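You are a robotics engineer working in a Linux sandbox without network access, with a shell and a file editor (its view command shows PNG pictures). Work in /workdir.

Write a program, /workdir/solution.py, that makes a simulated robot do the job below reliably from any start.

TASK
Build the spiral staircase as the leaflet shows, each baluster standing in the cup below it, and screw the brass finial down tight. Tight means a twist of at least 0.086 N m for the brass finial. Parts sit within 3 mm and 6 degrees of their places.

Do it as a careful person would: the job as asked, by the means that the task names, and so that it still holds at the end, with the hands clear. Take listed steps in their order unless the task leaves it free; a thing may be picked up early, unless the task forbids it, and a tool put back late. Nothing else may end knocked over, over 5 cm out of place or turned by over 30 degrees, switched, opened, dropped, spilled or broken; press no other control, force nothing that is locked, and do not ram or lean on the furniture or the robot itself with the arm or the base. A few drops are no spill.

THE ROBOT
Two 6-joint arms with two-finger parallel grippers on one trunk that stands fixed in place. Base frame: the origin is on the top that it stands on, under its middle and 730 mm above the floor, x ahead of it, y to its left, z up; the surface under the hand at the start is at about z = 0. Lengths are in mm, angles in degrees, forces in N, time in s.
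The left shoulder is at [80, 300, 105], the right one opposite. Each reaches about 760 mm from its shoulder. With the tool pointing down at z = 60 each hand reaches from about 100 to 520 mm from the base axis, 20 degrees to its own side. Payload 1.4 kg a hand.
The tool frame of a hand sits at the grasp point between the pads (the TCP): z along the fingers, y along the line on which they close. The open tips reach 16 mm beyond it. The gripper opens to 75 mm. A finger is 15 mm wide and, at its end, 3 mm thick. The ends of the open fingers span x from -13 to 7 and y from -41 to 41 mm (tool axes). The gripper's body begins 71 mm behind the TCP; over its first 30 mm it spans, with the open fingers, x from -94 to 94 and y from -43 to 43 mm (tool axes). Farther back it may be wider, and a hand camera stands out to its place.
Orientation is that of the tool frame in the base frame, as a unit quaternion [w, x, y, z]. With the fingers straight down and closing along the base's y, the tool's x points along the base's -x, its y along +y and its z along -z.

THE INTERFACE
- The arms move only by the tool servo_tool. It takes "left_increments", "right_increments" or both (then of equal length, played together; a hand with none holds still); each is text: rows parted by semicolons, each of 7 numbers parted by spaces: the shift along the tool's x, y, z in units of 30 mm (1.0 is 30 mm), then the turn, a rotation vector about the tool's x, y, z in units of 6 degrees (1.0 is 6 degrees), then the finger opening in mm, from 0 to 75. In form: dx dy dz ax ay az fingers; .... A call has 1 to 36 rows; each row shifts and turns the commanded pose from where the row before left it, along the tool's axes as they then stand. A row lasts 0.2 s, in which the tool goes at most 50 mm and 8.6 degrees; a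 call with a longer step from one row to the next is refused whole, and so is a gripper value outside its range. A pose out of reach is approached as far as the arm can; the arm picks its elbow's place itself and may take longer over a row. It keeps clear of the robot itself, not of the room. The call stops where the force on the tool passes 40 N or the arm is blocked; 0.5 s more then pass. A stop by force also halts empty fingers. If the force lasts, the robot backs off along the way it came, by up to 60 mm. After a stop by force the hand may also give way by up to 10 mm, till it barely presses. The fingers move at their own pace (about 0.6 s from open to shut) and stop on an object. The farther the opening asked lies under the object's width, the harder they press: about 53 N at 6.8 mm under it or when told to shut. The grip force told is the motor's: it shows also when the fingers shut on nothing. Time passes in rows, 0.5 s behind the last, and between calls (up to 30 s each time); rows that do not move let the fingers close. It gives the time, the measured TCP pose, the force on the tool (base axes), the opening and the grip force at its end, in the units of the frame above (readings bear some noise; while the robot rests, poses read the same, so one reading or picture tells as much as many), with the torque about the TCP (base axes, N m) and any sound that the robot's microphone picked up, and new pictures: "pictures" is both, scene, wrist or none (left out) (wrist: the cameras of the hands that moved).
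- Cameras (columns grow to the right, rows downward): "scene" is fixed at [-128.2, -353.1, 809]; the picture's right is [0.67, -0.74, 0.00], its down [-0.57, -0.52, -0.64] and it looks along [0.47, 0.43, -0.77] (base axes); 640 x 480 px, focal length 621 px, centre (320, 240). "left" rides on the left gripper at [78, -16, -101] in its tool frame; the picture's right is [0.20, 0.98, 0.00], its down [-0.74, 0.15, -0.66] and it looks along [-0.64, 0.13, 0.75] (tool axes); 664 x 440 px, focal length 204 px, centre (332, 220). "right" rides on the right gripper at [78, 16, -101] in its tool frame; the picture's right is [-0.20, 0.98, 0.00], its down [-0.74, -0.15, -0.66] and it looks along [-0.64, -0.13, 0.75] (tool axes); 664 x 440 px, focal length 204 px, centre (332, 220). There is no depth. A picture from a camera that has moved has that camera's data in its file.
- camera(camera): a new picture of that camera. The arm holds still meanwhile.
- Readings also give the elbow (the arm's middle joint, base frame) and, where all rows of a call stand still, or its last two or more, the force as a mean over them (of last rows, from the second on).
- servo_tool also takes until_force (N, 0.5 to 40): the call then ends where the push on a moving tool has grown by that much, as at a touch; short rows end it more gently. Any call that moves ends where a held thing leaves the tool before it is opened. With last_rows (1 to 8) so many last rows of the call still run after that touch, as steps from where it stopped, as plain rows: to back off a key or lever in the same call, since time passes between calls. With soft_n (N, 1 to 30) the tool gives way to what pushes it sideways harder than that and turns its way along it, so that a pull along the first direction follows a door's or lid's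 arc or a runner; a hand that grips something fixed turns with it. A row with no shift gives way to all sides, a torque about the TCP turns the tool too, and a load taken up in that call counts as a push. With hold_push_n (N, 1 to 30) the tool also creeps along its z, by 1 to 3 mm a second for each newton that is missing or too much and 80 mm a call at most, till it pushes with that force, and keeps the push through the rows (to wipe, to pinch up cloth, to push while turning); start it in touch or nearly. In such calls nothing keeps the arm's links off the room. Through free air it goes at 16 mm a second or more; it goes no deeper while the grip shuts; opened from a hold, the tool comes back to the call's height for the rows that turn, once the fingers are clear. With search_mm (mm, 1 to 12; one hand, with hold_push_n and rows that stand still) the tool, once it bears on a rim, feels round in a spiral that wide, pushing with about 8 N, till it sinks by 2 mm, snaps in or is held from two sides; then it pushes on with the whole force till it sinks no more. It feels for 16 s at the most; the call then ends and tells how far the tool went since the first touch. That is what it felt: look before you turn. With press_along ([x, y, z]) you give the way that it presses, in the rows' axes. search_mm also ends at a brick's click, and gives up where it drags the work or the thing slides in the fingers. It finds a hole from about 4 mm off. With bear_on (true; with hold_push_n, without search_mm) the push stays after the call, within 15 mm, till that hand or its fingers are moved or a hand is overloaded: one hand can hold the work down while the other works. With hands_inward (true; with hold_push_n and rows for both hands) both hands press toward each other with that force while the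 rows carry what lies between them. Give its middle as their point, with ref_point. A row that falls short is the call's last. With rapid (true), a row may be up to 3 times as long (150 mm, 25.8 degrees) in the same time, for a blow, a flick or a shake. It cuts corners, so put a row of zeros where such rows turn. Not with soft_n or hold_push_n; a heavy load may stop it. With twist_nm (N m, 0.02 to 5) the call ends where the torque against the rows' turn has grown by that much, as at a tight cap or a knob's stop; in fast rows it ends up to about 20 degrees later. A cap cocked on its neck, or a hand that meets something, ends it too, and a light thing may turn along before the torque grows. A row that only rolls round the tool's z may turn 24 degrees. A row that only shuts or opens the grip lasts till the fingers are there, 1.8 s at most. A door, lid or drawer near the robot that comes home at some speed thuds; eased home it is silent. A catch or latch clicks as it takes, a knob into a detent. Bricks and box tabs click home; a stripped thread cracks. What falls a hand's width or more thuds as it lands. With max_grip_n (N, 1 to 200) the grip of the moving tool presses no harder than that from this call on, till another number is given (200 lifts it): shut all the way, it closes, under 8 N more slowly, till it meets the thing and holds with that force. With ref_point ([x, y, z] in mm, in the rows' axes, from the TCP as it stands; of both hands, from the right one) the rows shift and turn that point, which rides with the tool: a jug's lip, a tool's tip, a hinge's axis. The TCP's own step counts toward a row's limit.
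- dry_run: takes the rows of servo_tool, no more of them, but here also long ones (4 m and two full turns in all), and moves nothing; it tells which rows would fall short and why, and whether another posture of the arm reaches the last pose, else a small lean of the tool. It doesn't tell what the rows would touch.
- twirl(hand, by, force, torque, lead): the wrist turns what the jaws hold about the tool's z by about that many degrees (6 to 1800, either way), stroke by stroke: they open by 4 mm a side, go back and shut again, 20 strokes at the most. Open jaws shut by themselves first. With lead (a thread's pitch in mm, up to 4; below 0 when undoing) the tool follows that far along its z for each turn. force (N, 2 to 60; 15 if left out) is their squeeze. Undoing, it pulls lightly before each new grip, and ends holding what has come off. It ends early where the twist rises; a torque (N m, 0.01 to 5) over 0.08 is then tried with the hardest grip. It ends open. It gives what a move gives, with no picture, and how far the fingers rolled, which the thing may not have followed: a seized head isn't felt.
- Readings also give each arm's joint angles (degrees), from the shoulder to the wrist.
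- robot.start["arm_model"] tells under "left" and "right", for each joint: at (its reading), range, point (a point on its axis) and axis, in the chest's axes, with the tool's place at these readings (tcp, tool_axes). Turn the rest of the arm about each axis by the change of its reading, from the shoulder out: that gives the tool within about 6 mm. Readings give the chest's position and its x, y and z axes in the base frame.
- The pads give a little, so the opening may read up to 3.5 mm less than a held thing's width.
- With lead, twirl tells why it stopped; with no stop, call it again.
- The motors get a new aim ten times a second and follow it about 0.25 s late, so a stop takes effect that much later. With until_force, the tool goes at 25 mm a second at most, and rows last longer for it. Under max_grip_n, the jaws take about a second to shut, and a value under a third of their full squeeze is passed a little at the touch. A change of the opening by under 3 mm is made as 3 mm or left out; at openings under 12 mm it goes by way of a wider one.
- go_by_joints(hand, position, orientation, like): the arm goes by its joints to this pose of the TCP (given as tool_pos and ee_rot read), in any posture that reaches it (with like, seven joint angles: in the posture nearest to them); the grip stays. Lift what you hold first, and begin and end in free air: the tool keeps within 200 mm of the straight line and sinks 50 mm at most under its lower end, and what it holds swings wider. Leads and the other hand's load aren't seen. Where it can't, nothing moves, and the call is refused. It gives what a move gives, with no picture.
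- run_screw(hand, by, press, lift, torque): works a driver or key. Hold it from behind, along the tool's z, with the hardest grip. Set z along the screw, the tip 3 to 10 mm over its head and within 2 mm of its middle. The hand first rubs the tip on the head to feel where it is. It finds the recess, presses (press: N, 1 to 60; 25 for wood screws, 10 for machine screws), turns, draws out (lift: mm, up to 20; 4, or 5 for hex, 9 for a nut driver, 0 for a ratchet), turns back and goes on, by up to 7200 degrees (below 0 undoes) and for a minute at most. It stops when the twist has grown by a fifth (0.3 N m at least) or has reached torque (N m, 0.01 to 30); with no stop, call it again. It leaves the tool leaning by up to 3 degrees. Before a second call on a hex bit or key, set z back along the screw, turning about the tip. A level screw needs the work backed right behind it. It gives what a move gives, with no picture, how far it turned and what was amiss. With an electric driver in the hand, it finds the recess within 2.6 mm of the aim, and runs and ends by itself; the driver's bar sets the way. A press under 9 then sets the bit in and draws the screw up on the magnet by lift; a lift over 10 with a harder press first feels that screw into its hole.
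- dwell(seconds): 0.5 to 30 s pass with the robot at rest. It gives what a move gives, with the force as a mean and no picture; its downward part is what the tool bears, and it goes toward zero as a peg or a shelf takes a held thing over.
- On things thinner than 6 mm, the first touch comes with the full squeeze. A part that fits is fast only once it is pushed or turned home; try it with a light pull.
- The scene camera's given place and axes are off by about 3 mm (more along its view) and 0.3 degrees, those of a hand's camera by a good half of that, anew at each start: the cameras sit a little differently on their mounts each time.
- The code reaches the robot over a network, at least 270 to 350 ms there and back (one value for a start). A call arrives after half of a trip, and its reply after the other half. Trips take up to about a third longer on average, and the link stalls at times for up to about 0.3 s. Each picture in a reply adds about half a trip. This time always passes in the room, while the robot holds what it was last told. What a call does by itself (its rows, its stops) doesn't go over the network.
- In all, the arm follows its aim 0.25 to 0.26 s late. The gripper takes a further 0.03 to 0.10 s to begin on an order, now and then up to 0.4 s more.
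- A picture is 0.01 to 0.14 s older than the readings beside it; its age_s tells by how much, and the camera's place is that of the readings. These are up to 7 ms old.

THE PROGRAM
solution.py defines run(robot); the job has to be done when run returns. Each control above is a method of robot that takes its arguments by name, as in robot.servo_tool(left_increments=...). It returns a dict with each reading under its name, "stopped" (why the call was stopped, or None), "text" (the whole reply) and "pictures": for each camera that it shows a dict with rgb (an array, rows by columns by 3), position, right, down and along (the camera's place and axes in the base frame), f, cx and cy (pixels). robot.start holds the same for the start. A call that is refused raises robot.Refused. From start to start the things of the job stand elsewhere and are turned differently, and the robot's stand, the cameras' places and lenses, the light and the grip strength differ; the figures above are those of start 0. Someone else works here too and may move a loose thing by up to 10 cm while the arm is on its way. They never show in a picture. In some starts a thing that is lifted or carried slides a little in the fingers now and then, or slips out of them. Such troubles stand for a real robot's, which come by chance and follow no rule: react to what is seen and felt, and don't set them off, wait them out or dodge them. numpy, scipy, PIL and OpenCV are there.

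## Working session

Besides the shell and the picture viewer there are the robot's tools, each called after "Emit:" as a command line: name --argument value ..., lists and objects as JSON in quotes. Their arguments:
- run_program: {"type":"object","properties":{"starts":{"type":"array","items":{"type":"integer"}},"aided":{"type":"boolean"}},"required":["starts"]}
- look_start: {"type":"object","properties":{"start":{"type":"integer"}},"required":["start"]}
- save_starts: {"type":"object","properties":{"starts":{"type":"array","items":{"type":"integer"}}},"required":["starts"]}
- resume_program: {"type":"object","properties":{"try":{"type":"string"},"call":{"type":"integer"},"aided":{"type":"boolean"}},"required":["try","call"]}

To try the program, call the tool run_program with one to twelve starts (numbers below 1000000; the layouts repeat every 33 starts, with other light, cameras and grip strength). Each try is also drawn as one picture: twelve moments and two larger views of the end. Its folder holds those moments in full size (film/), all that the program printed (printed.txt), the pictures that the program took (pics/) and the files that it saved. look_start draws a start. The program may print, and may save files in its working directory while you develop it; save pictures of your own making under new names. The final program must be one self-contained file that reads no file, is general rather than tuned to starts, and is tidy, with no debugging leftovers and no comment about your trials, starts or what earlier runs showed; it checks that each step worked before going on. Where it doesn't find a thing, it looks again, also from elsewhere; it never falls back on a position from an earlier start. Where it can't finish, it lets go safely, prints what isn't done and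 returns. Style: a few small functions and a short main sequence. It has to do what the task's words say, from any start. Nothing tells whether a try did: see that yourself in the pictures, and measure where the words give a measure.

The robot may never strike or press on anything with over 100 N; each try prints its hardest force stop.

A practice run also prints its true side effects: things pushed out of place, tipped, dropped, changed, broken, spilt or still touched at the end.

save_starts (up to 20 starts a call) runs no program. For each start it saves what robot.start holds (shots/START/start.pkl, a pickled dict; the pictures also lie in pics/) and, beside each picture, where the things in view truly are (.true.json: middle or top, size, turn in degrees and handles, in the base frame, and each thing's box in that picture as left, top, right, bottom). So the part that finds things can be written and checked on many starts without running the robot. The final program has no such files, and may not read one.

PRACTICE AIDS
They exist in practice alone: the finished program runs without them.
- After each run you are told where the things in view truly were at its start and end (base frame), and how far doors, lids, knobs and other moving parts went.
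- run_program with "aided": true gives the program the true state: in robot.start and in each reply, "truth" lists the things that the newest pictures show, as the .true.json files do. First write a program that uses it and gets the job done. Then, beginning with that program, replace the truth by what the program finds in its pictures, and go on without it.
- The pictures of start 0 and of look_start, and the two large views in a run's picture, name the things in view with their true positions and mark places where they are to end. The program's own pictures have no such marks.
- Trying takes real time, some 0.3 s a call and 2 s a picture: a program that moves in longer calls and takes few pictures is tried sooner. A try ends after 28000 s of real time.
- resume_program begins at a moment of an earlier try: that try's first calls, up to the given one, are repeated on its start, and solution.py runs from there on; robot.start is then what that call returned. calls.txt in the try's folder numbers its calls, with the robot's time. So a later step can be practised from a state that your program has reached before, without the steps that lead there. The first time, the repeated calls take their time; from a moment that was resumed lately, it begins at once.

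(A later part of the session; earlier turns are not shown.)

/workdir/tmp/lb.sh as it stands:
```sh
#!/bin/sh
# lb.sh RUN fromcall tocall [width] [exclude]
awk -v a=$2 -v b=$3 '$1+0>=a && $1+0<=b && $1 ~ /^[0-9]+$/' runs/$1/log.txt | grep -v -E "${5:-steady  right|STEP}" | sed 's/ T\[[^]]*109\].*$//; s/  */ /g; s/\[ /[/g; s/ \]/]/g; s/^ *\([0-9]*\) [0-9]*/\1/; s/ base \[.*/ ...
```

```bash
cd /workdir && cat src/g_plan.py; sed -n 60,147p src/b_zparts.py
```

```text
# ---------------------------------------------------------------- choosing grips and ways

MARGINS = (3, 1, -1, -3)  # the least comfort allowed; the narrower ones only where nothing else is possible
STANDOFF = 36.0  # how far from a grip the hand begins and ends
LIFT, HOVER, LOW = 45.0, 12.0, 7.0  # heights of a held part over the table, over an entry and over its seat
USELESS = 3000  # the cost of laying a part where the left hand cannot take it
TURNS = np.arange(-150.0, 261, 5)  # by which a part on the pole may stand ahead of its place


def without(parts, part):
    return [other for other in parts if other is not part]


def strain(comfort, margin):
    return np.where(comfort > margin, (np.maximum(14 - comfort, 0) / 2.5) ** 2 + 10 * np.maximum(3 - comfort, 0), np.inf)


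@lru_cache(maxsize=None)
def fits_round(kind, grip):
    """Whether the open hand gets to a grip without touching the part itself."""
    poses = np.array([backed(grip.pose, d) for d in np.linspace(0, STANDOFF, 4)])
    return hand_gaps(kind.beads, poses, grip.opening).min() > 2.5


def access(room, arm, kind, poses, choices, others, lift=LIFT):
    """The cost of getting to a part and lifting it, for each of its poses and each of some grips."""
    costs = np.full((len(poses), len(choices)), np.inf)
    for opening in {grip.opening for grip in choices}:
        same = np.array([grip.opening == opening and (grip is arm.hold or fits_round(kind, grip)) for grip in choices])
        tools = np.array(poses)[:, None] @ np.array([grip.pose for grip in choices])[same]
        coming = room.comfort(arm, [backed(tools, d) for d in np.linspace(0, STANDOFF, 4)], opening=opening, parts=others)
        going = room.comfort(arm, [shift(z=h) @ tools for h in (lift / 2, lift)], opening=opening - 10, parts=others)
        costs[:, same] = strain(np.vstack([coming, going]).min(0), room.margin)
    return costs + [grip.cost + 15 * room.failures[grip] for grip in choices]


def standing(seat, pose):
    """How a part stands to its seat: how far off the axis, how high, and by how much it is turned."""
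    local = inv(seat) @ pose
    return norm(local[:2, 3]), local[2, 3], wrap(bearing(local[:3, 0]) - 80) + 80


class Plan:
    """The ways in which the left hand can bring the next part to its seat."""

    def __init__(self, room, kind, others):
        self.room, self.kind, self.others, self.grids = room, kind, others, {}
        self.seat, self.entry = room.next_seat(kind)
        self.grips = [grip for grip in kind.grips if grip.held is grip]
        self.release = self.releasing(self.grips)
        whim = 8 * room.left.mishaps * (1 + np.cos(TURNS / 20 + room.dice.uniform(0, 7)))  # after trouble, from another side
        self.remaining = whim if kind.round else np.where(TURNS, np.inf, 0)  # the cost of seating a part that rests at a turn
        for here in np.flatnonzero((TURNS >= 10) & (TURNS <= 200) & (not kind.round)):
            way = np.arange(here, np.argmin(abs(TURNS)) - 1, -1)
            costs = self.release[here] + np.maximum.accumulate(self.release[way]) + self.remaining[way, None]
            self.remaining[here] = costs.min() + 35

    def releasing(self, grips):
        """The cost of letting go at the seat, for each turn and each grip. The camera has to see under a round part."""
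        left, seats = self.room.left, self.seat @ joint_turns(2, TURNS)
        costs = access(self.room, left, self.kind, seats, grips, self.others, LOW)
        if self.kind is NEWEL:
            eyes = (seats[:, None] @ np.array([grip.pose for grip in grips]) @ left.mount)[..., :3, 3]
            sight = np.pad(np.linspace(eyes, self.seat[:3, 3], 20, axis=2), [(0, 0)] * 3 + [(0, 1)])
            hiding = np.vstack([MAST, *(part.beads() for part in self.room.loose if part.kind is not NEWEL)])
            costs += 3 * np.maximum(18 - bead_gaps(sight, hiding), 0)
        return np.where([self.kind.round and grip.pose[2, 0] > 0 for grip in grips], np.inf, costs)

    def threaded(self, pose):
        """Whether a part in this pose is on the pole or in its socket."""
        off, height, _ = standing(self.seat, pose)
        return off < 5.5 and height < self.entry - 2 and pose[2, 2] > 0.98

    def grid(self, grip):
        """The (height, turn) steps through which a grip can carry the part, and the strain of each."""
        heights = np.linspace(LOW, self.entry + HOVER, round(self.entry / 12) + 2)
        steps = np.stack(np.meshgrid(heights, TURNS, indexing="ij"), -1).reshape(-1, 2)
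        if not self.kind.round:  # low down, the rail has to stay ahead of the baluster before it
            steps = steps[(abs(steps[:, 1] - 103) < 100) | (steps[:, 0] > 62) | (steps == [LOW, 0]).all(1)]
        poses = self.seat @ joint_turns(2, steps[:, 1])
        poses[:, :3, 3] += steps[:, :1] * self.seat[:3, 2]
        comfort = self.room.comfort(self.room.left, poses @ grip.pose, opening=grip.opening - 10, parts=self.others)
        strains = strain(comfort, self.room.margin)
        return steps[strains < np.inf], strains[strains < np.inf]

    def way_down(self, grip, pose=None):
        """The cost and the steps of the best way to just over the seat: from a pose on the pole, or from over the entry."""
        endings = self.remaining + (self.release[:, self.grips.index(grip)] if grip in self.grips else self.releasing([grip])[:, 0])
        if endings.min() == np.inf:
            return np.inf, None
        steps, strains = self.grids[grip] = self.grids.get(grip) or self.grid(grip)
        first = steps[:, 0] > self.entry + HOVER - 1
        if pose is not None:
            _, height, angle = standing(self.seat, pose)
            first = (abs(steps - [max(height, LOW), 0 if height < 20 and -25 < angle < 0 else angle]) < [7, 3]).all(1)
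            endings = np.where((TURNS > max(angle - 10, 0)) & (height < 20 and not self.kind.round), np.inf, endings)
        if not first.any():
            return np.inf, None
        apart = abs(steps[:, None] - steps) / [12, 5]
        lengths = (apart < 1.4).all(2) * (norm(apart, axis=2) * (1 + strains) / 10 + (first * strains)[:, None])
        lengths, before, _ = dijkstra(lengths, indices=np.flatnonzero(first), return_predecessors=True, min_only=True)
        costs = np.where(steps[:, 0] == LOW, lengths + endings[np.searchsorted(TURNS, steps[:, 1])], np.inf)
        return costs.min(), steps[trail(before, costs.argmin())]

    @lru_cache(maxsize=200)
    def placing(self, grip):
        return self.way_down(grip)[0]

    def way_on(self):
        """The same for the part in the hand."""
        left = self.room.left
        return self.way_down(left.hold, left.pose() @ left.load.pose if left.threaded else None)

    def possible(self):
        return any(self.placing(grip) < np.inf for grip in self.grips)

    def taking(self, poses, others, dead_end=np.inf):
        """The cost of the whole step for each pose of a loose part and each of its grips."""
        costs = access(self.room, self.room.left, self.kind, poses, self.kind.grips, others)
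        costs[:, [grip.held is not grip and not self.kind.round for grip in self.kind.grips]] = np.inf
        return costs + [min(self.placing(grip.held), dead_end) if column.min() < np.inf else 0
                        for grip, column in zip(self.kind.grips, costs.T)]

    def retaking(self, pose):
        """The same for a part that is on the pole already."""
        costs = access(self.room, self.room.left, self.kind, [pose], self.kind.grips, self.others, LOW)
        return costs + [self.way_down(grip.held, pose @ grip.pose @ inv(grip.held.pose))[0]
                        if cost < np.inf and grip.cost == grip.held.cost else np.inf for grip, cost in zip(self.kind.grips, costs[0])]

    def best_pick(self, parts):
        """The loose part to take next and the grip for it, or None."""
        costs = np.vstack([self.retaking(part.pose) if self.threaded(part.pose)
                           else self.taking([part.pose], without(self.others, part)) for part in parts])
        part, grip = np.unravel_index(costs.argmin(), costs.shape)
        return (parts[part], self.kind.grips[grip]) if costs.min() < np.inf else None

    def best_restaging(self, parts):
        """The arm, part, grip and new resting pose of the best way to put a part within the left hand's means, or None."""
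        options = []
        for arm, part in product(self.room.arms, parts):
            others, fallen = without(self.others, part), part.side() > 1
            choices = self.kind.grips + SPARE_GRIPS * (fallen or (self.room.margin < MARGINS[0] and not self.kind.round))
            costs = access(self.room, arm, self.kind, [part.pose], choices, others)[0]
            best = np.argsort(costs)[:min(80 if fallen else 12, (costs < np.inf).sum())]
            options += [(*self.best_place(arm, [choices[i] for i in best], costs[best], others, side * fallen), arm, part)
                        for side in range(1, part.side() + 1)]
        cost, grip, pose, arm, part = min(options, key=lambda option: option[0])
        return (arm, part, grip, pose) if cost < USELESS else None

    def best_place(self, arm, choices, first_costs, others, side=0):
        """The cost, grip and pose for laying a part down, if need be a little tilted. A fallen one is turned onto the given side."""
        kind, best = self.kind, (np.inf, None, None)
        spots = free_spots(self.room, arm, others)[:8 if side else 24] if choices else ()
        for tried, (tilt, spot) in enumerate(product((0, 0.2, 0.2), spots)):
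            if best[0] < (np.inf if tilt else min(first_costs) + 15 * (tried - 1)):
                break
            rest = kind.resting(kind.rests[side or 1][2, :3] + self.room.dice.normal(0, tilt, 3))
            rest = shift(*-place(rest, kind.skeleton[:, :3]).mean(0)[:2]) @ rest
            poses = shift(*spot) @ joint_turns(2, np.arange(0, 360, 20)) @ rest
            costs = access(self.room, arm, kind, poses, [grip.held for grip in choices], others) + first_costs
            poses, costs = poses[costs.min(1) < np.inf], costs[costs.min(1) < np.inf]
            if len(poses):
                costs += self.taking(poses, others, 300 + 200 * side).min(1, initial=400 + 200 * side if side else USELESS)[:, None]
                costs += self.room.dice.uniform(0, 90 * (side > 1), (len(poses), 1))
                pose, grip = np.unravel_index(costs.argmin(), costs.shape)
                best = min(best, (costs.min() + 300 * tilt, choices[grip], poses[pose]), key=lambda option: option[0])
        return best


def free_spots(room, arm, others):
    """Places on the table that an arm reaches: first those just in front of the robot, and of those the roomiest."""
    spots = np.array([(x, y, 0) for x in (130, 170, 250, 330) for y in range(-200, 641, 40)], float)
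    beads = np.c_[spots + [0, 0, 40], np.full(len(spots), 55)][:, None]
    gaps = np.min([bead_gaps(beads, np.vstack([MAST, *(part.beads() for part in others)])),
                   *(plane_gaps(beads, wall) for wall in room.walls),
                   norm(spots - room.left.root, axis=1) - 170, 600 - norm(spots - arm.root, axis=1)], 0)
    return spots[gaps > 0][np.argsort(1000 * (spots[:, 0] > 200)[gaps > 0] - gaps[gaps > 0])]
        self.corners = np.vstack([solid.corners for solid in solids])
        self.at_rest, self.seated = [*solids, *holder], [*solids, *crown]  # with what shows close by before and after the job
        self.round = not self.beads[:, :2].any()
        self.share = 0.42 if self.colour == BRASS else 0.62  # of its outline that has to show for it to count as found
        self.proud = 7.0 if self.colour == BRASS else 0.0  # how far over its seat it stands until it is screwed down
        self.rests = [self.resting(np.array(up, float)) for up in [(0, 0, 1), *ups]]

    def resting(self, up):
        """The pose in which it lies on the table with a direction up and its first bead over the origin."""
        pose = upright(up)
        return shift(*-place(pose, self.beads[0])[:2], -place(pose, self.corners)[:, 2].min()) @ pose


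STEP = [post((0, 0, 0), 8.85, 0, RISE), box((8, 54.9), (-1.5, 1.5), (1.3, 13), GREEN),
        post((REACH, 0, 0), 1.73, 1.5, 13), bar(KNOB, RAIL_END, 1.46), *baluster(0)]
STEP_BEADS = [(0, 0, 8.5, 10.5), string((18, 0, 6), (48, 0, 6), 5, 10),
              string((REACH, 0, 24), (REACH, 0, 73), 2.5), string(KNOB, RAIL_END, 2)[1:]]
STEP_GRIPS = [*grips((REACH, 0, 34), range(-200, -34, 15), (50, 58, 68), 3.5, back=10, cost=15),
              *grips((0, 0, 11), (*range(-30, 61, 15), *range(150, 241, 15)), (-20, 0, 20, 40, 56, 62), 17.7, back=9, cost=15),
              *grips((58.4, -12.4, 60), (-12, 168), range(-20, 61, 10), 28.4, cost=30)]
SPARE_GRIPS = [grip for z in (40, 52) for side in (1, -1)  # for a tread or the landing that has fallen over or lies in a corner
               for grip in grips((REACH, 0, z), range(0, 360, 15), side * np.r_[38, 30:151:15], 3.5, back=10, cost=60)]
RAILS = [(polar(REACH, a, 70.2), polar(REACH, b, 70.2)) for a, b in zip(LANDING_POSTS, LANDING_POSTS[1:])]
LEANS = (40, 50, 60, 70, 35, 20, 5, -10, -25)

TREAD = Kind("tread", RISE, [*STEP, plate(34.5), post(polar(REACH, PITCH, 0), 4.55, RISE, 20.3)],
             STEP_BEADS, plate_beads(34.5), [(-6, -30, 95), (-12, 92, 38), (59, 38, -71), (40, -75, -52)],
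             [*grips(polar(REACH, -3.5, 62), (78, -102), LEANS, 3.5, slant=(0, 0, 36)), *STEP_GRIPS])
LANDING = Kind("landing", RISE, [*STEP, plate(86), *(bar(*ends, 1.46) for ends in RAILS),
                                 *(solid for angle in LANDING_POSTS[1:] for solid in baluster(angle))],
               [*STEP_BEADS, *(string(*ends, 2)[1:-1] for ends in RAILS),
                *(string(polar(REACH, a, 24), polar(REACH, a, 73), 2.5) for a in LANDING_POSTS[1:])],
               plate_beads(86), [(-5, -19, 98), (-12, 92, 38), (98, -20, -7), (-84, -53, -8), (59, 46, -67)],
               [*grips(polar(REACH, 77, 62), (157, -23), LEANS, 3.5, slant=(0, 0, 36)),
                *(grip for a in LANDING_POSTS[:3] for grip in grips(polar(59.5, a, 62), (a + 90, a - 90), LEANS, 6)),
                *STEP_GRIPS])
SLEEVE = Kind("sleeve", 56, [post((0, 0, 0), 6.5, 0, 56)], [string((0, 0, 6), (0, 0, 51), 7)],
              grips=round_grips(42, 13, (40, 50, 20)), crown=[post((0, 0, 0), 2.8, 56, 68, BRASS)])
NEWEL = Kind("newel post", 68, [post((0, 0, 0), 3.45, 10, 57), post((0, 0, 0), 2.45, 0, 10), ball((0, 0, 63.3), 4.3, BRASS)],
             [string((0, 0, 16), (0, 0, 58), 4.5)], [(0, 0, 4, 4.5), (0, 0, 65, 5)],
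             grips=round_grips(44, 7, (30, 40, 20)), holder=[post((0, 0, 0), 7, -1, 15, None)])
FINIAL = Kind("finial", 34, [post((0, 0, 0), 8.3, 0, 17, BRASS), ball((0, 0, 26.6), 7.4, BRASS)],
              [string((0, 0, 5), (0, 0, 27), 9)], ups=[(-1, 0, 0), (-1, 0, 0.35), (-1, 0, -0.35)],
              grips=[*round_grips(10, 16.6, (45,), 7),
                     *(Grip(turn(y=-90) @ grip.pose, 34, 40) for grip in grips((17, 0, 0), (90, -90), range(-20, 50, 15), 34, 7))])
BASE = Kind("base", 0, [post(polar(REACH, SOCKET, 0), 6, 0, 10), post(polar(REACH, FIRST_CUP, 0), 4.4, 0, 3.5)],
            [string((0, 0, 0), (0, 0, POLE - 3), 4),
             *(string((x, -66, -12), (x, 66, -12), 15, 22) for x in range(-66, 67, 22))])
ORDER = [NEWEL, *[TREAD] * 7, LANDING, SLEEVE, FINIAL]


class Part:
    """A part and its pose; `lost` if it has to be looked for."""

    def __init__(self, kind, pose, lost=False):
        self.kind, self.pose, self.lost = kind, pose, lost

    def beads(self):
        return place(self.pose, self.kind.beads)

    def middle(self):
        return place(self.pose, self.kind.skeleton[:, :3]).mean(0)

    def side(self):
        """The number of the rest that it lies in: more than 1 if a tread or the landing has fallen over."""
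        return 1 if self.kind.round else 1 + int(np.argmax([rest[2, :3] @ self.pose[2, :3] for rest in self.kind.rests[1:]]))

    def lying(self):
        return self.kind.round and abs(self.pose[2, 2]) < 0.7

    def topple(self):
        """Tips it over its lowest corner into the nearest rest."""
        rest, corners = self.kind.rests[self.side()], place(self.pose, self.kind.corners)
        self.pose = about(corners[corners[:, 2].argmin()], upright(self.pose[:3, :3] @ rest[2, :3])) @ self.pose
        self.pose[2, 3] = rest[2, 3]


@lru_cache(maxsize=None)
def hand_solids(opening):
    """The fingers and the gripper's body, in the tool's frame."""
    sections = [(16, -6, 0, 3), (-12, -24, 0, 8), (-45, -50, 3, 22), (-71, -72, 3, 25)]
    fingers = [Solid([(x, side * (opening / 2 + y), z) for z, back, inner, outer in sections
                      for x in (back, 7) for y in (inner, outer)]) for side in (1, -1)]
    half = max(45, opening / 2 + 26)
    body = Solid([(x, y, z) for x, front in ((-96, -58), (9, -69)) for y in (-half, half) for z in (front, -97)])
    return [*fingers, body, post((-44, 0, 0), 32, -135, -95, None)]
```

```bash
cd /workdir && sh tmp/lb.sh 040_start0 700 830 180; echo; sh tmp/lb.sh 040_start11 610 790 180
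```

```text
700 sight [0 -0 17] a205 hand[4 -0 1][0 -0 -0] w17 lag[-0 -0 0] Lf0.80 Ls0.79
702 sight [-1 -1 13] a204 hand[4 -0 1][1 -0 -0] w17 lag[0 -0 9] Lf0.85 Ls0.90
704 sight [-0 0 19] a205 hand[4 0 1][1 -0 -0] w17 lag[0 -0 0] Lf0.86 Ls0.75
708 sight [-2 -1 17] a205 hand[4 -0 1][1 -0 -0] w17 lag[-0 -1 0] Lf0.85 Ls0.77
710 sight [-5 -2 10] a204 hand[4 -0 1][0 -0 -0] w17 lag[2 -2 6] Lf0.76 Ls0.89
712 sight [-2 0 20] a205 hand[4 -0 1][0 -0 -0] w17 lag[-0 -0 -1] Lf0.89 Ls0.82
716 sight [1 1 15] a204 hand[4 -0 2][1 -0 -0] w17 lag[-0 -0 -0] Lf0.85 Ls0.89
718 sight [0 1 13] a205 hand[4 -0 1][0 -0 -0] w17 lag[-0 -1 8] Lf0.83 Ls0.90
720 sight [1 1 19] a204 hand[4 -0 1][1 -0 -0] w17 lag[-0 -1 -0] Lf0.79 Ls0.74
723 sight [-2 -2 17] a205 hand[4 0 1][1 -0 -0] w17 lag[0 0 0] Lf0.80 Ls0.72
725 sight [-6 -2 6] a204 hand[4 -0 1][1 -0 -0] w17 lag[2 -1 1] Lf0.81 Ls0.82
727 sight [-3 -0 18] a205 hand[4 -0 1][0 -0 -0] w17 lag[0 0 -0] Lf0.82 Ls0.70
729 sight [3 0 18] a205 hand[4 -0 1][1 -0 -0] w17 lag[0 0 0] Lf0.79 Ls0.81
731 sight [3 1 16] a205 hand[4 0 1][1 -0 -0] w17 lag[0 -0 0] Lf0.78 Ls0.82
733 sight [4 2 8] a205 hand[4 -0 1][1 -0 -0] w17 lag[-0 1 4] Lf0.90 Ls0.97
736 Trouble: the finial is not where it should be.
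736 steady left
738 search finial [370 129 230]
756 found; missing ['finial']
756 found; missing ['finial']
774 found; missing ['finial']
774 found; missing ['finial']
793 found; missing ['finial']
793 found; missing ['finial']
811 found; missing []
811 found; missing []
811 restage right finial@[433 19 4] ~b-180/-105 [155 85 8]
811 take right finial@[433 19 4] ~b-180/-105
816 refit False finial [419 27 10] y134 T[339 167 157] y-15 t95 lag[-0 -0 1] Lf0.00 Lf0.00 Rf0.12 Rf0.08
816 Trouble: the finial is not where it was.
816 steady left
818 search finial [420 27 9]

613 sight [-0 1 71] a-80 hand[-1 -0 -0][-0 2 -0] w11 lag[0 -0 -0] Ls0.95 Lr0.89
617 sight [1 -2 76] a-79 hand[-1 -0 -0][-0 2 -0] w11 lag[-0 1 1] Ls0.94 Lr0.88
619 sight [0 -2 54] a-80 hand[-1 -0 -0][-0 2 -0] w11 lag[0 -0 -1] Ls0.96 Lr0.98
619 lower [399 124 150] ..
625 lags 1 -0 1 2 0 way [[57.0, -80], [7.0, -80]]
625 set_home -80.0
626 sight [-0 -0 6] a-80 hand[-3 -0 0][-1 1 0] w11 lag[1 1 -0] Ls0.93 Ll0.90
630 accept True [-0 -0 -0] [0 0 -80] sleeve [400 126 178] y16 T[398 123 179] y-97 t0 Ls0.91 Ll0.91
630 take left finial@[312 242 15] ~b0/90 False
635 refit True finial [310 258 13] y-78 T[309 257 14] y95 t93 lag[0 1 -0] Lf0.84 Lf0.61
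637 refit True finial [310 259 13] y-78 T[309 257 14] y95 t93 lag[-0 0 -0] Lf0.74 Lf0.52
639 refit True finial [310 259 13] y-79 T[309 257 14] y95 t93 lag[-1 0 -0] Lf0.84 Lf0.59
645 Trouble: the finial has slipped from the left hand.
645 steady left
649 refit True finial [323 258 20] y-70 T[313 260 14] y35 t95 lag[-1 -0 -11] Lf0.30 Lf0.38
650 take left finial@[329 274 19] b0/75 False
653 !! servo_tool None {'the left forearm leant on something, up to 5 N': ''}
654 !! servo_tool None {'the left forearm leant on something, up to 5 N': ''}
655 refit True finial [314 249 20] y-73 T[313 260 14] y35 t95 lag[5 -5 6] Lf0.38 Lf0.31
656 !! servo_tool None {'the left forearm leant on something, up to 14 N': ''}
657 !! servo_tool None {'the left forearm leant on something, up to 12 N': ''}
657 Trouble: something is in the way of the left hand.
657 steady left
659 take left finial@[321 265 19] b0/90 False
663 refit True finial [314 248 20] y-72 T[313 260 14] y35 t95 lag[-1 0 -1] Lf0.29 Lf0.26
665 refit False finial [314 248 20] y-72 T[313 260 14] y35 t95 lag[-0 0 -0] Lf0.26 Lf0.34
666 !! servo_tool None {'the left forearm leant on something, up to 6 N': ''}
667 !! servo_tool None {'the left forearm leant on something, up to 8 N': ''}
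668 !! servo_tool None {'the left forearm leant on something, up to 11 N': ''}
669 refit True finial [310 248 20] y-93 T[313 260 14] y35 t95 lag[8 -1 6] Lf0.54 Lf0.30
670 !! servo_tool None {'the left forearm leant on something, up to 8 N': ''}
671 !! servo_tool None {'the left forearm leant on something, up to 9 N': ''}
671 Trouble: something is in the way of the left hand.
671 steady left
672 !! dwell None {'the left forearm leant on something, up to 6 N': ''}
673 !! dwell None {'the left forearm leant on something, up to 5 N': ''}
673 take left finial@[322 261 19] 0/45 False
674 !! servo_tool None {'the left forearm leant on something, up to 5 N': ''}
675 !! go_by_joints None {'the left forearm leant on something, up to 5 N': ''}
678 refit True finial [304 248 20] y-105 T[308 258 14] y41 t93 lag[-0 0 -0] Lf0.54 Lf0.42
680 refit True finial [305 248 20] y-107 T[308 258 14] y41 t93 lag[0 0 -1] Lf0.46 Lf0.37
682 refit True finial [306 247 20] y-107 T[310 257 14] y40 t93 lag[-0 1 -1] Lf0.39 Lf0.30
686 !! servo_tool stopped in row 1 (left hand): the held thing left the tool; the commanded pose is now the {}
686 Trouble: the left arm was stopped: stopped in row 1 (left hand): the held thing left the tool; the commanded pose is now the measured one.
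686 steady left
690 take left finial@[322 255 19] 0/45 False
694 refit True finial [316 250 20] y-114 T[322 259 14] y28 t93 lag[0 -0 0] Lf0.51 Lf0.40
694 Trouble: the left arm cannot reach a pose.
694 steady left
696 take left finial@[332 256 19] ~b0/60 False
700 refit True finial [318 250 20] y-116 T[322 259 14] y28 t93 lag[0 0 0] Lf0.48 Lf0.47
702 refit True finial [317 249 20] y-113 T[322 259 14] y28 t93 lag[-0 0 -0] Lf0.37 Lf0.36
704 refit True finial [319 250 20] y-116 T[322 259 14] y28 t93 lag[-0 1 -0] Lf0.36 Lf0.37
708 Trouble: the finial has slipped from the left hand.
708 steady left
712 refit True finial [311 254 25] y-124 T[318 250 14] y-177 t93 lag[-1 1 0] Lf0.23 Lf0.36
713 take left finial@[301 241 26] b0/90 False
716 !! servo_tool None {'the left forearm leant on something, up to 6 N': ''}
718 refit True finial [322 248 25] y-128 T[318 250 14] y-177 t93 lag[0 0 -0] Lf0.39 Lf0.33
720 refit False finial [322 248 25] y-128 T[296 273 14] y29 t93 lag[-0 0 -0] Lf0.00 Lf0.00
722 refit False finial [322 248 25] y-128 T[296 273 14] y29 t93 lag[-1 0 -0] Lf0.00 Lf0.00
727 Trouble: the finial has slipped from the left hand.
727 steady left
731 refit False finial [321 248 26] y-129 T[294 277 14] y27 t93 lag[-0 0 1] Lf0.00 Lf0.00
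732 search finial [321 247 26]
750 found; missing []
750 found; missing []
750 take left finial@[301 263 13] b0/90 False
754 refit True finial [295 278 12] y-57 T[294 277 14] y27 t93 lag[0 0 -1] Lf0.56 Lf0.55 Lf0.86 Lf0.36
756 refit True finial [295 278 12] y-57 T[294 277 14] y27 t93 lag[-0 -0 -0] Lf0.80 Lf0.46
758 refit True finial [295 278 12] y-57 T[294 277 14] y27 t93 lag[-0 0 -0] Lf0.85 Lf0.53
764 took hand[0 0 1][-0 -0 0] w16 Lf0.83
764 thread -105.0
769 touch_down -105.0
770 sight [-2 -0 24] a255 hand[0 -0 2][-0 -0 0] w16 lag[-0 1 0] Lf0.80 Ls0.74
773 sight [-6 0 11] a255 hand[0 -0 2][-0 -0 0] w16 lag[0 -0 5] Lf0.76 Ls0.95
776 sight [-4 -0 24] a255 hand[2 0 3][-0 -0 0] w16 lag[0 -0 0] Lf0.85 Ls0.76
778 sight [-0 -1 14] a254 hand[2 0 3][-0 -0 0] w16 lag[0 -0 -0] Lf0.68 Ls0.81
782 sight [1 -0 17] a255 hand[2 -0 3][-0 -0 -0] w16 lag[0 2 -0] Lf0.76 Ls0.80
787 sight [-1 -1 5] a254 hand[2 -0 3][-0 -0 -0] w16 lag[0 0 2] Lf0.82 Ls0.93
790 accept True [0 -0 3] [-2 -3 -107] finial [398 127 228] y19 T[395 125 229] y-143 t0 Lf0.85 Ls0.85
790 tighten 
```

```bash
cd /workdir && sh tmp/lb.sh 040_start8 335 600 180
```

```text
345 lags 7 -2 -1 -0 -1 7 6 8 7 7 way [[125.0, 20], [7.0, 0]]
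345 set_home 0.0
346 sight [0 0 10] a3 hand[0 -4 -0][0 -0 5] w3 lag[-0 0 4] Lt0.78 Lt0.79
348 sight [0 0 9] a-0 hand[0 -4 -0][0 -1 5] w3 lag[-0 0 2] Lt0.70 Lt0.81
352 accept False [0 0 1] [0 2 8] tread [422 118 118] y-36 T[429 116 118] y-28 t2 Lt0.64 Lt0.54
352 take left tread@[394 131 83] b-65/50 True
357 refit True tread [416 121 119] y-27 T[429 116 118] y-28 t2 lag[-0 0 -0] Lt0.63
360 refit True tread [412 126 115] y-28 T[429 116 118] y-28 t2 lag[-0 -0 0] Lt0.59
365 Trouble: the tread has slipped from the left hand.
365 steady left
369 refit True tread [408 128 117] y-26 T[429 115 118] y-30 t2 lag[-2 -0 1] Lt0.58
370 take left tread@[379 136 81] b-65/68 False
374 refit True tread [405 131 115] y-18 T[429 115 118] y-30 t2 lag[0 1 -5] Lt0.49
376 refit True tread [402 132 110] y-19 T[429 115 118] y-30 t2 lag[-1 -0 -4] Lt0.50
378 refit False tread [402 132 110] y-19 T[429 115 118] y-30 t2 lag[-0 0 -1] Lt0.39
381 Trouble: the tread has slipped from the left hand.
381 steady left
385 refit True tread [404 134 119] y-24 T[429 116 118] y-28 t2 lag[0 1 -5] Lt0.49
386 take left tread@[374 144 84] b-65/68 False
390 refit True tread [404 138 106] y-22 T[429 116 118] y-28 t2 lag[-1 0 -2] Lt0.62
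392 refit False tread [404 138 106] y-22 T[429 116 118] y-28 t2 lag[0 0 -3] Lt0.46
395 refit False tread [404 138 106] y-22 T[429 116 118] y-29 t2 lag[-0 -0 -2] Lt0.46
400 Trouble: the tread has slipped from the left hand.
400 steady left
404 refit False tread [405 140 121] y-22 T[429 116 118] y-28 t2 lag[-1 1 -2] Lt0.43
405 search tread [420 123 124]
424 found; missing ['tread']
424 found; missing []
424 restage right tread@[582 -160 4] h0/40 [135 -79 2]
424 take right tread@[582 -160 4] h0/40
428 refit True tread [611 -143 34] y6 T[600 -146 35] y5 t17 lag[-0 0 4] Lt0.21 Lt0.00 Lt0.07 Rt0.85
430 refit True tread [613 -143 36] y7 T[600 -146 35] y5 t17 lag[-0 0 1] Rt0.89
432 refit True tread [611 -142 36] y6 T[600 -146 35] y5 t17 lag[-1 -0 1] Rt0.94
439 took hand[-0 -0 -3][0 1 -1] w16 Rt0.94
439 put_down right [135 -79 2]
446 refit True tread [146 -47 30] y40 T[137 -49 35] y39 t17 lag[-0 -0 -0] Rt0.81
448 take left tread@[134 -80 -2] -102/35 False
452 refit True tread [146 -49 35] y40 T[137 -49 35] y39 t17 lag[-0 1 -1] Lt0.92
455 refit True tread [145 -49 35] y40 T[137 -49 35] y39 t17 lag[0 0 -0] Lt0.93
460 took hand[0 -1 1][-0 0 -0] w3 Lt0.89
460 thread 110.0
465 sight [-4 -5 145] a111 hand[0 -1 1][-0 -0 0] w3 lag[-0 1 -0] Lt0.87 Lr0.85
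469 sight [-0 -0 139] a109 hand[0 -2 1][0 0 0] w3 lag[-0 -0 -1] Lt0.86 Lr0.81
471 sight [1 -1 132] a110 hand[-0 -0 2][-0 0 0] w3 lag[0 -0 5] Lt0.87 Lr0.83
475 sight [-0 -0 146] a110 hand[0 -1 1][-0 -0 0] w3 lag[-0 0 2] Lt0.86 Lr0.87
479 sight [2 0 145] a110 hand[0 -2 1][-0 -0 0] w3 lag[0 -0 4] Lt0.85 Lr0.81
483 sight [2 -1 139] a109 hand[0 -2 1][-0 -0 0] w3 lag[0 -0 -1] Lt0.86 Lr0.81
488 sight [4 -1 132] a110 hand[-0 -1 2][-0 0 0] w3 lag[0 -0 6] Lt0.86 Lr0.84
490 sight [2 0 143] a110 hand[0 -1 1][-0 0 0] w3 lag[0 -0 -0] Lt0.89 Lr0.89
492 sight [-0 -1 140] a110 hand[0 -1 1][-0 -0 0] w3 lag[0 -0 -0] Lt0.87 Lr0.78
495 sight [-1 0 140] a109 hand[0 -1 1][-0 -0 0] w3 lag[0 -0 -0] Lt0.86 Lr0.83
497 sight [-2 0 126] a109 hand[0 -1 1][-0 -0 0] w3 lag[-0 0 1] Lt0.85 Lr0.87
497 lower [393 131 82] ..
519 lags -2 1 1 -0 0 -1 -1 9 9 10 9 9 9 8 8 way [[125.0, 110], [7.0, 110]]
519 set_home 110.0
520 sight [0 0 19] a120 hand[-0 -0 3][-0 0 0] w3 lag[1 -0 8] Lt0.69 Lt0.67
522 sight [0 0 17] a110 hand[-1 -0 3][0 1 -1] w3 lag[-0 -1 11] Lt0.76 Lt0.55
526 Trouble: the tread is not where it should be.
526 steady left
528 search tread [421 170 135]
546 found; missing ['tread']
546 found; missing ['tread']
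564 found; missing ['tread']
564 found; missing []
564 restage left tread@[396 221 12] b60/-75 [127 -127 8]
564 take left tread@[396 221 12] b60/-75
568 refit False tread [356 196 20] y-118 T[354 191 14] y31 t132 lag[-1 0 -2] Lt0.27 Lt0.00 Lt0.00 Lt0.33
568 Trouble: the tread is not where it was.
568 steady left
570 search tread [354 177 33]
590 found; missing ['tread']
590 found; missing ['tread']
```

```bash
cd /workdir && awk '$1+0>=255 && $1+0<=352' runs/040_start8/log.txt | grep -v STEP | sed 's/  */ /g' | cut -c1-200
```

```text
 257 721 refit True tread [139.5 40. 35. ] y-44 T[134 39 35] y-44 t17 lag[-0.2 0.1 0.1] Lt0.92
 259 726 refit True tread [139.9 40.2 35. ] y-44 T[134 39 35] y-44 t17 lag[-0.1 0.7 -2.2] Lt0.86
 264 742 took hand[-0.2 -1. 0.6][ 0.4 0.5 -0.4] w2.9 Lt0.95
 264 742 thread -40.0
 270 764 sight [ -0.9 -1. 166.8] a-39.8 hand[-0.1 -1.6 0.8][-0.1 0.3 -0.4] w2.9 lag[-1.2 1. 0.9] Lt0.92 Lr0.89 base [396.4 132.1] T[390 130 109] y-77 t0
 274 776 sight [ -0.7 0.4 159.4] a-39.5 hand[-0.2 -1.8 0.9][ 0.2 0.4 -0.1] w2.9 lag[-0.2 1.2 0.8] Lt0.92 Lr0.89 base [396.4 132.1] T[390 130 109] y-77 t0
 276 784 sight [ -0.6 -0.7 138.9] a-40.8 hand[-0.2 -1.4 1. ][-0.1 0.3 -0.9] w2.9 lag[ 0.3 -0.8 -1.7] Lt0.91 Lr0.85 base [396.4 132.1] T[390 130 109] y-77 t0
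 276 784 lower [396.4 132.1 65. ] ..
 302 854 lags 5 5 1 5 10 11 7 11 10 10 9 7 13 5 2 -1 -1 -2 way [[142.0, -40.0], [7.0, 0.0]]
 302 854 set_home 0.0
 303 854 sight [0.3 0.1 4.9] a1.4 hand[ 0.2 -1.4 0.6][ 1. -0. 0.7] w2.9 lag[ 0.1 0.4 -1.2] Lt0.83 Lt0.86 base [396.1 132.3] T[390 130 109] y-77 t0
 307 867 accept True [-0.1 -0. 0.2] [ 0.5 1.7 -0.3] tread [416.3 109.6 101.4] y-60 T[410 106 101] y-61 t2 Lt0.79 Lt0.82
 307 867 take left tread@[ 366. -150. 3.] b-65/50 False
 311 880 refit True tread [ 396.4 -150.8 43.7] y-3 T[ 388 -152 42] y-4 t0 lag[-1. 1. -0.9] Lt0.82
 313 885 refit True tread [ 397.1 -150.9 45. ] y-3 T[ 388 -152 42] y-4 t0 lag[-0.4 0.6 1.3] Lt0.74
 315 890 refit True tread [ 395.7 -151.4 44.9] y-4 T[ 388 -152 42] y-4 t0 lag[-0.5 0.7 0.6] Lt0.81
 320 906 took hand[ 0.6 -6.4 0.6][2.4 2.2 5.5] w3.1 Lt0.86
 320 906 thread 20.0
 327 930 sight [ 1. -2.9 146. ] a23.1 hand[ 0.1 -2.6 -0.7][ 0.5 -0.9 3.1] w3.1 lag[ 0. -0.5 -1.6] Lt0.82 Lr0.62 base [396. 132.9] T[390 130 109] y-77 t0
 331 942 sight [ 0.6 -0.1 142. ] a20.3 hand[ 0.2 -2.9 -0.8][ 0.5 -1.1 3.4] w3.1 lag[-0. -0. 1.2] Lt0.84 Lr0.75 base [396. 132.9] T[390 130 109] y-77 t0
 333 949 sight [ 0.3 -0. 123.8] a19.8 hand[ 0.2 -2.9 -0.7][ 0.2 -1.1 3.2] w3.1 lag[ 0.5 -0.2 -1.7] Lt0.83 Lr0.93 base [396. 132.9] T[390 130 109] y-77 t0
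 333 949 lower [396. 132.9 82. ] ..
 345 977 lags 7 -2 -1 -0 -1 7 6 8 7 7 way [[125.0, 20.0], [7.0, 0.0]]
 345 977 set_home 0.0
 346 977 sight [ 0.1 0.1 10.4] a3.6 hand[ 0.4 -4.8 -0.6][ 0.8 -0.9 5.6] w3.1 lag[-0.7 0.1 4.5] Lt0.78 Lt0.79 base [394.4 131.7] T[390 130 109] y-77 t0
 348 981 sight [0. 0.1 9.7] a-0.6 hand[ 0.3 -4.6 -0.7][ 0.5 -1. 5.2] w3.1 lag[-0.2 0.4 2.6] Lt0.70 Lt0.81 base [394.2 131.7] T[390 130 109] y-77 t0
 352 994 accept False [0.3 0.1 1.5] [0.1 2.2 8.9] tread [422.4 118.1 118. ] y-36 T[429 116 118] y-28 t2 Lt0.64 Lt0.54
 352 994 take left tread@[394. 131. 83.] b-65/50 True
```

```bash
cd /workdir && cat src/b_vision.py | sed -n 120,351p
```

```text
    peaks = (saddle == cv2.dilate(saddle, np.ones((5, 5)))) & (saddle > 0.006)
    redness = blur((red - 2 * grey + blue) / (red + grey + blue + 20), 1)
    colourful = cv2.morphologyEx(redness, cv2.MORPH_GRADIENT, np.ones((9, 9))) > 0.022
    pixels = np.argwhere(peaks & colourful)[:, ::-1].astype(np.float32)
    pixels = pixels[view.inside(pixels, 5)]
    if not len(pixels):
        return pixels
    pixels = cv2.cornerSubPix(grey, pixels.reshape(-1, 1, 2).copy(), (3, 3), (-1, -1), (3, 30, 0.01)).reshape(-1, 2)
    angles = np.arange(16) * np.pi / 8
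    ring = sample(smooth, pixels[:, None] + 3 * np.c_[np.cos(angles), np.sin(angles)])
    symmetric = (ring[:, :8] - ring[:, 8:]).std(1) < 0.6 * ring.std(1)
    return pixels[symmetric & (sample(saddle, pixels) > 0.6 * ring.var(1))]


def match_tiles(view, corners, pose, grid, radii):
    """Fits a pose to the tile corners, spreading from its origin; also tells which grid points agree."""
    prior, agree = pose, np.zeros(len(grid), bool)
    for radius, scale in radii:
        gaps = norm(place(inv(pose), view.on_level(corners, pose))[None] - grid[:, None], axis=2)
        near = (gaps.min(1) < 0.3 * TILE) & (norm(grid, axis=1) < radius * TILE)
        if near.sum() < 4:
            break
        pose, miss = align(view, pose, grid[near].repeat(2, 0), corners[gaps.argmin(1)[near]].repeat(2, 0),
                           np.tile(np.eye(2), (near.sum(), 1)), prior, [8, 8, 8, 2, 2, 2], scale)
        agree[:] = False
        agree[near] = norm(miss.reshape(-1, 2), axis=1) < 0.5
    return pose, agree


def track_base(view, expected):
    """The base's pose as a view shows it near where it is expected, and how many corners agree."""
    corners = tile_corners(view)
    if len(corners) < 4:
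        return expected, 0
    pose, agree = match_tiles(view, corners, expected, lattice(3), [(5, 4), (5, 1.5), (5, 0.6), (5, 0.4)])
    return pose, agree.sum()


def tile_edges(view, expected):
    """The tiles near where they are expected, in the form in which `trace` gives edges; or None."""
    pose, count = track_base(view, expected)
    points, normals = lattice(2).repeat(4, 0), np.tile([[1, 0], [0, 1], [-1, 0], [0, -1]], (25, 1))
    return (points, view.project(place(pose, points)), normals, GREEN) if count >= 10 else None


def tiles_on(view, corners, level):
    """The poses of the base that tile corners near a level allow, and how many of the corners agree."""
    ground = place(inv(level), view.on_level(corners, level))
    offsets = ground[None] - ground[:, None]
    neighbours = abs(norm(offsets, axis=2) - TILE) < 3.5
    yaws = (np.exp(4j * np.arctan2(offsets[..., 1], offsets[..., 0])) * neighbours).sum(1)
    ranks = norm(place(level, ground) - view.eye, axis=1) - 30 * abs(yaws)
    for seed in sorted(np.flatnonzero(abs(yaws) > 2.6), key=lambda i: ranks[i])[:9:2]:
        pose = level @ shift(*ground[seed]) @ turn(z=np.degrees(np.angle(yaws[seed])) / 4)
        pose, agree = match_tiles(view, corners, pose, lattice(6), [(1.5, 4), (2.5, 2), (3.5, 1.5), (5, 1), (9, 1), (9, 0.5)])
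        counts = np.lib.stride_tricks.sliding_window_view(agree.reshape(13, 13), (7, 7)).sum((2, 3)).ravel()
        if counts.max() >= 12:
            even, odd = (sample(view.rgb, view.project(place(pose, lattice(6)[::2][agree[::2]] + [5, side, 0])))[:, 1]
                         for side in (5, -5))
            return [pose @ shift(*lattice(3)[i]) @ turn(z=90 * (i + (np.median(even - odd) < 0)) + half)
                    for i in np.flatnonzero(counts == counts.max()) for half in (0, 180)], counts.max()
    return [], 0


def base_guesses(view):
    """The same for a view whose camera may look a little higher or lower than is thought."""
    corners, aside = tile_corners(view), unit(np.cross((0, 0, 1), view.pose[:3, 2]))
    levels = (about(view.eye, turn(*pitch * aside)) @ shift(z=DECK) for pitch in (0, 3.5, -3.5))
    return max((tiles_on(view, corners, level) for level in levels), key=lambda guesses: guesses[1])


# ---------------------------------------------------------------- solids and their outlines

class Solid:
    """The convex hull of some points. Without a colour it only hides what lies behind it."""

    def __init__(self, points, colour=None):
        hull = ConvexHull(np.vstack([np.reshape(group, (-1, 3)) for group in points]))
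        self.colour, self.facets, self.corners = colour, hull.equations, hull.points[hull.vertices]
        self.planes = np.unique(hull.equations.round(5), axis=0)
        self.pairs = np.c_[np.arange(len(hull.simplices)).repeat(3), hull.neighbors.ravel()]
        self.edges = hull.points[hull.simplices[:, [[1, 2], [0, 2], [0, 1]]].reshape(-1, 2)]

    def outline(self, eye):
        """Points along the silhouette seen from eye, and their outward normals."""
        facing = self.facets @ np.append(eye, 1) > 0
        starts, ends = np.moveaxis(self.edges[facing[self.pairs[:, 0]] & ~facing[self.pairs[:, 1]]], 1, 0)
        normals = unit(np.cross(ends - starts, starts - eye))
        normals *= np.sign(((starts - self.corners.mean(0)) * normals).sum(1))[:, None]
        lengths = norm(np.cross(ends - starts, unit(starts - eye)), axis=1)
        total = np.cumsum(lengths)
        marks = np.arange(0.7, total[-1], np.clip(norm(eye) / 100, 1.5, 2.5)) if len(total) else total
        edge = np.searchsorted(total, marks)
        return ends[edge] + (starts - ends)[edge] * ((total[edge] - marks) / lengths[edge])[:, None], normals[edge]

    def hides(self, eye, points, margin):
        """Which points lie behind the solid or, if it is dark green, in front of it too."""
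        rate = (points - eye) @ self.planes[:, :3].T
        time = (margin - self.planes @ np.append(eye, 1)) / np.where(abs(rate) < 1e-9, 1e-9, rate)
        enter, leave = np.where(rate < 0, time, 0).max(1), np.where(rate >= 0, time, 9).min(1)
        return (enter < leave) & ((enter < 1) | (self.colour == GREEN))


def ring(radius, z, centre=(0, 0, 0)):
    count = 24 if radius > 4 else 12
    return np.array([polar(radius * (1 + 3.3 / count ** 2), 360 * i / count, z) for i in range(count)]) + centre


def post(centre, radius, bottom, top, colour=GREEN):
    return Solid([ring(radius, bottom, centre), ring(radius, top, centre)], colour)


def bar(start, end, radius):
    way = np.subtract(end, start)
    frame = shift(*start) @ turn(z=bearing(way)) @ turn(y=np.degrees(np.arccos(unit(way)[2])))
    return Solid(place(frame, [ring(radius, 0), ring(radius, norm(way))]), GREEN)


def ball(centre, radius, colour):
    heights = np.sin(np.radians(np.arange(-80, 81, 20)))
    return Solid([ring(radius * np.sqrt(1 - h * h), radius * h, centre) for h in heights], colour)


def box(xs, ys, zs, colour=None, pose=np.eye(4)):
    return Solid(place(pose, [(x, y, z) for x in xs for y in ys for z in zs]), colour)


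def outline(eye, solids, pose, others=()):
    """The visible silhouette of a part in its own frame: points, normals and colours."""
    local, rows = place(inv(pose), eye), []
    for index, solid in enumerate(solids):
        if solid.colour is not None:
            points, normals = solid.outline(local)
            rows.append(np.c_[points, normals, np.full((len(points), 2), (solid.colour, index))])
    rows = np.vstack(rows)
    for index, solid in enumerate(solids):
        rows = rows[~solid.hides(local, rows[:, :3], -0.2 if solid.colour is None else 0.7) | (rows[:, 7] == index)]
    for other_solids, other_pose in others:
        for solid in other_solids:
            rows = rows[~solid.hides(place(inv(other_pose), eye), place(inv(other_pose) @ pose, rows[:, :3]), 1.5)]
    return rows[:, :3], rows[:, 3:6], rows[:, 6].astype(int)


def image_normals(view, pose, points, normals):
    """Where outline points show in the picture, and the outward direction there."""
    world, normals = place(pose, points), normals @ pose[:3, :3].T
    return view.project(world), unit(normals @ view.pose[:3, :2])


def edge_support(view, pixels, outward, colours):
    """How well the picture turns from the part's colour to another across each outline point."""
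    inner, outer = (tints(sample(view.rgb, pixels + side * outward)) for side in (-1.1, 1.1))
    rise = np.where(colours == GREEN, outer[..., 0] - inner[..., 0], outer[..., 1] - inner[..., 1])
    return np.clip(rise / 0.4, -0.5, 1) * view.inside(pixels)


def slide(view, pose, points, normals, colours, reach, doubt):
    """Shifts a pose across the line of sight, by up to reach mm, and turns it to where its outline fits best."""
    middle = place(pose, points.mean(0))
    sight, arms = middle - view.eye, place(pose, points) - middle
    across, outward = unit(np.cross(sight, view.pose[:3, 1])), image_normals(view, pose, points, normals)[1]
    steps = np.arange(-1, 1.001, 1 / np.ceil(reach * view.focal / (sight @ view.pose[:3, 2]) / 1.2)) * reach
    moves = np.stack(np.meshgrid(steps, steps), -1).reshape(-1, 2) @ [across, unit(np.cross(sight, across))]
    moves, dice = np.c_[moves, 0 * moves], np.random.default_rng(0)
    for size in (1, 0.7, 0.5, 0.3, 0):
        moved = middle + arms + moves[:, None, :3] + np.cross(np.radians(moves[:, None, 3:]), arms)
        support = edge_support(view, view.project(moved), outward, colours).mean(1)
        best = moves[np.argsort(0.04 * ((moves / np.r_[[reach] * 3, doubt[3:]] / [1, 1, 1, 3, 3, 3]) ** 2).sum(1) - support)[:12]]
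        moves = np.vstack([best, best.repeat(30, 0) + dice.normal(0, size, (360, 6)) * np.r_[0.8, 0.8, 0.8, doubt[3:]]])
    return shift(*best[0, :3]) @ about(middle, turn(*best[0, 3:])) @ pose


def find_edges(view, pixels, outward, colours, reach):
    """For each outline point, the nearest step from dark to bright along its normal."""
    steps = np.arange(-reach - 0.75, reach + 0.76, 0.25)
    line = pixels[:, None] + outward[:, None] * steps[:, None]
    tangent = outward[:, None, ::-1] * [1, -1]
    profile = sum(shades(sample(view.rgb, line + tangent * aside)) for aside in (-0.7, 0, 0.7)) / 3
    profile = profile[np.arange(len(pixels)), :, colours]
    rise = profile[:, 6:] - profile[:, :-6]
    contrast, steps = rise / (profile[:, 6:] + profile[:, :-6] + 12), steps[3:-3]
    peak = np.argmax(np.minimum(contrast, 0.15 + 0.4 * contrast) * np.exp(-0.5 * (steps / reach) ** 2), 1)
    weight = np.where(abs(steps - steps[peak][:, None]) < 1.1, np.maximum(rise, 0) ** 3, 0)
    found = pixels + outward * (weight @ steps / (weight.sum(1) + 1e-6))[:, None]
    return found, (contrast[np.arange(len(pixels)), peak] > 0.08) & view.inside(pixels, reach + 1)


def trace(view, solids, pose, doubt, reach=0, others=()):
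    """Fits a part's outline in one view: its pose, the share of the outline found, and the edges found."""
    prior, others = pose, [*others, *view.hand]
    for stage, search in enumerate((3, 2.5, 2, 1.5, 1.5, 1.2)):
        if stage % 2 == 0:
            points, normals, colours = outline(view.eye, solids, pose, others)
            if view.inside(view.project(place(pose, points))).sum() < 8:
                return prior, 0.0, None
        if stage == 0 and reach:
            pose = slide(view, pose, points, normals, colours, reach, doubt)
        pixels, outward = image_normals(view, pose, points, normals)
        found, used = find_edges(view, pixels, outward, colours, search)
        edges = points[used], found[used], outward[used], colours[used]
        pose, miss = align(view, pose, *edges[:3], prior, doubt, 0.6 * search, edges[3])
    share = (abs(miss) < 0.5).sum() / max(view.inside(pixels).sum(), 0.6 * len(points))
    return pose, share, [column[abs(miss) < 1] for column in edges]


def fuse(sightings, poses, doubts, camera_doubt=(2.5, 2.5, 2.5, 0.3, 0.3, 0.3), stacked=1):
    """Poses that agree best with (view, number of the pose, edges) sightings. The first view sets the frame.

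    Of the first `stacked` poses, each rides on the one before it."""
    views = list(dict.fromkeys(view for view, _, _ in sightings))
    spread = np.r_[np.ravel(doubts), np.tile(camera_doubt, len(views) - 1), np.tile([0.5, 0.7], len(sightings))]

    def moved(pose, by):
        return pose @ shift(*by[:3]) @ turn(*by[3:])

    def placed(steps):
        result = [moved(pose, by) for pose, by in zip(poses, steps.reshape(-1, 6))]
        for i in range(1, stacked):
            result[i] = result[i - 1] @ inv(poses[i - 1]) @ result[i]
        return result

    def misses(x):
        steps, turns, halos = np.split(x * spread, [6 * len(poses), -2 * len(sightings)])
        errors = [np.eye(4), *(moved(view.pose, by) @ inv(view.pose) for view, by in zip(views[1:], turns.reshape(-1, 6)))]
        now = placed(steps)
        found = [((view.project(place(errors[views.index(view)] @ now[i], points)) - pixels) * normals).sum(1) + halo[colours]
                 for (view, i, (points, pixels, normals, colours)), halo in zip(sightings, halos.reshape(-1, 2))]
        return np.r_[np.arcsinh(np.concatenate(found) / 0.4) * 0.6, x]

    return placed((least_squares(misses, 0 * spread, method="lm", max_nfev=12 * len(spread)).x * spread)[:6 * len(poses)])
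```

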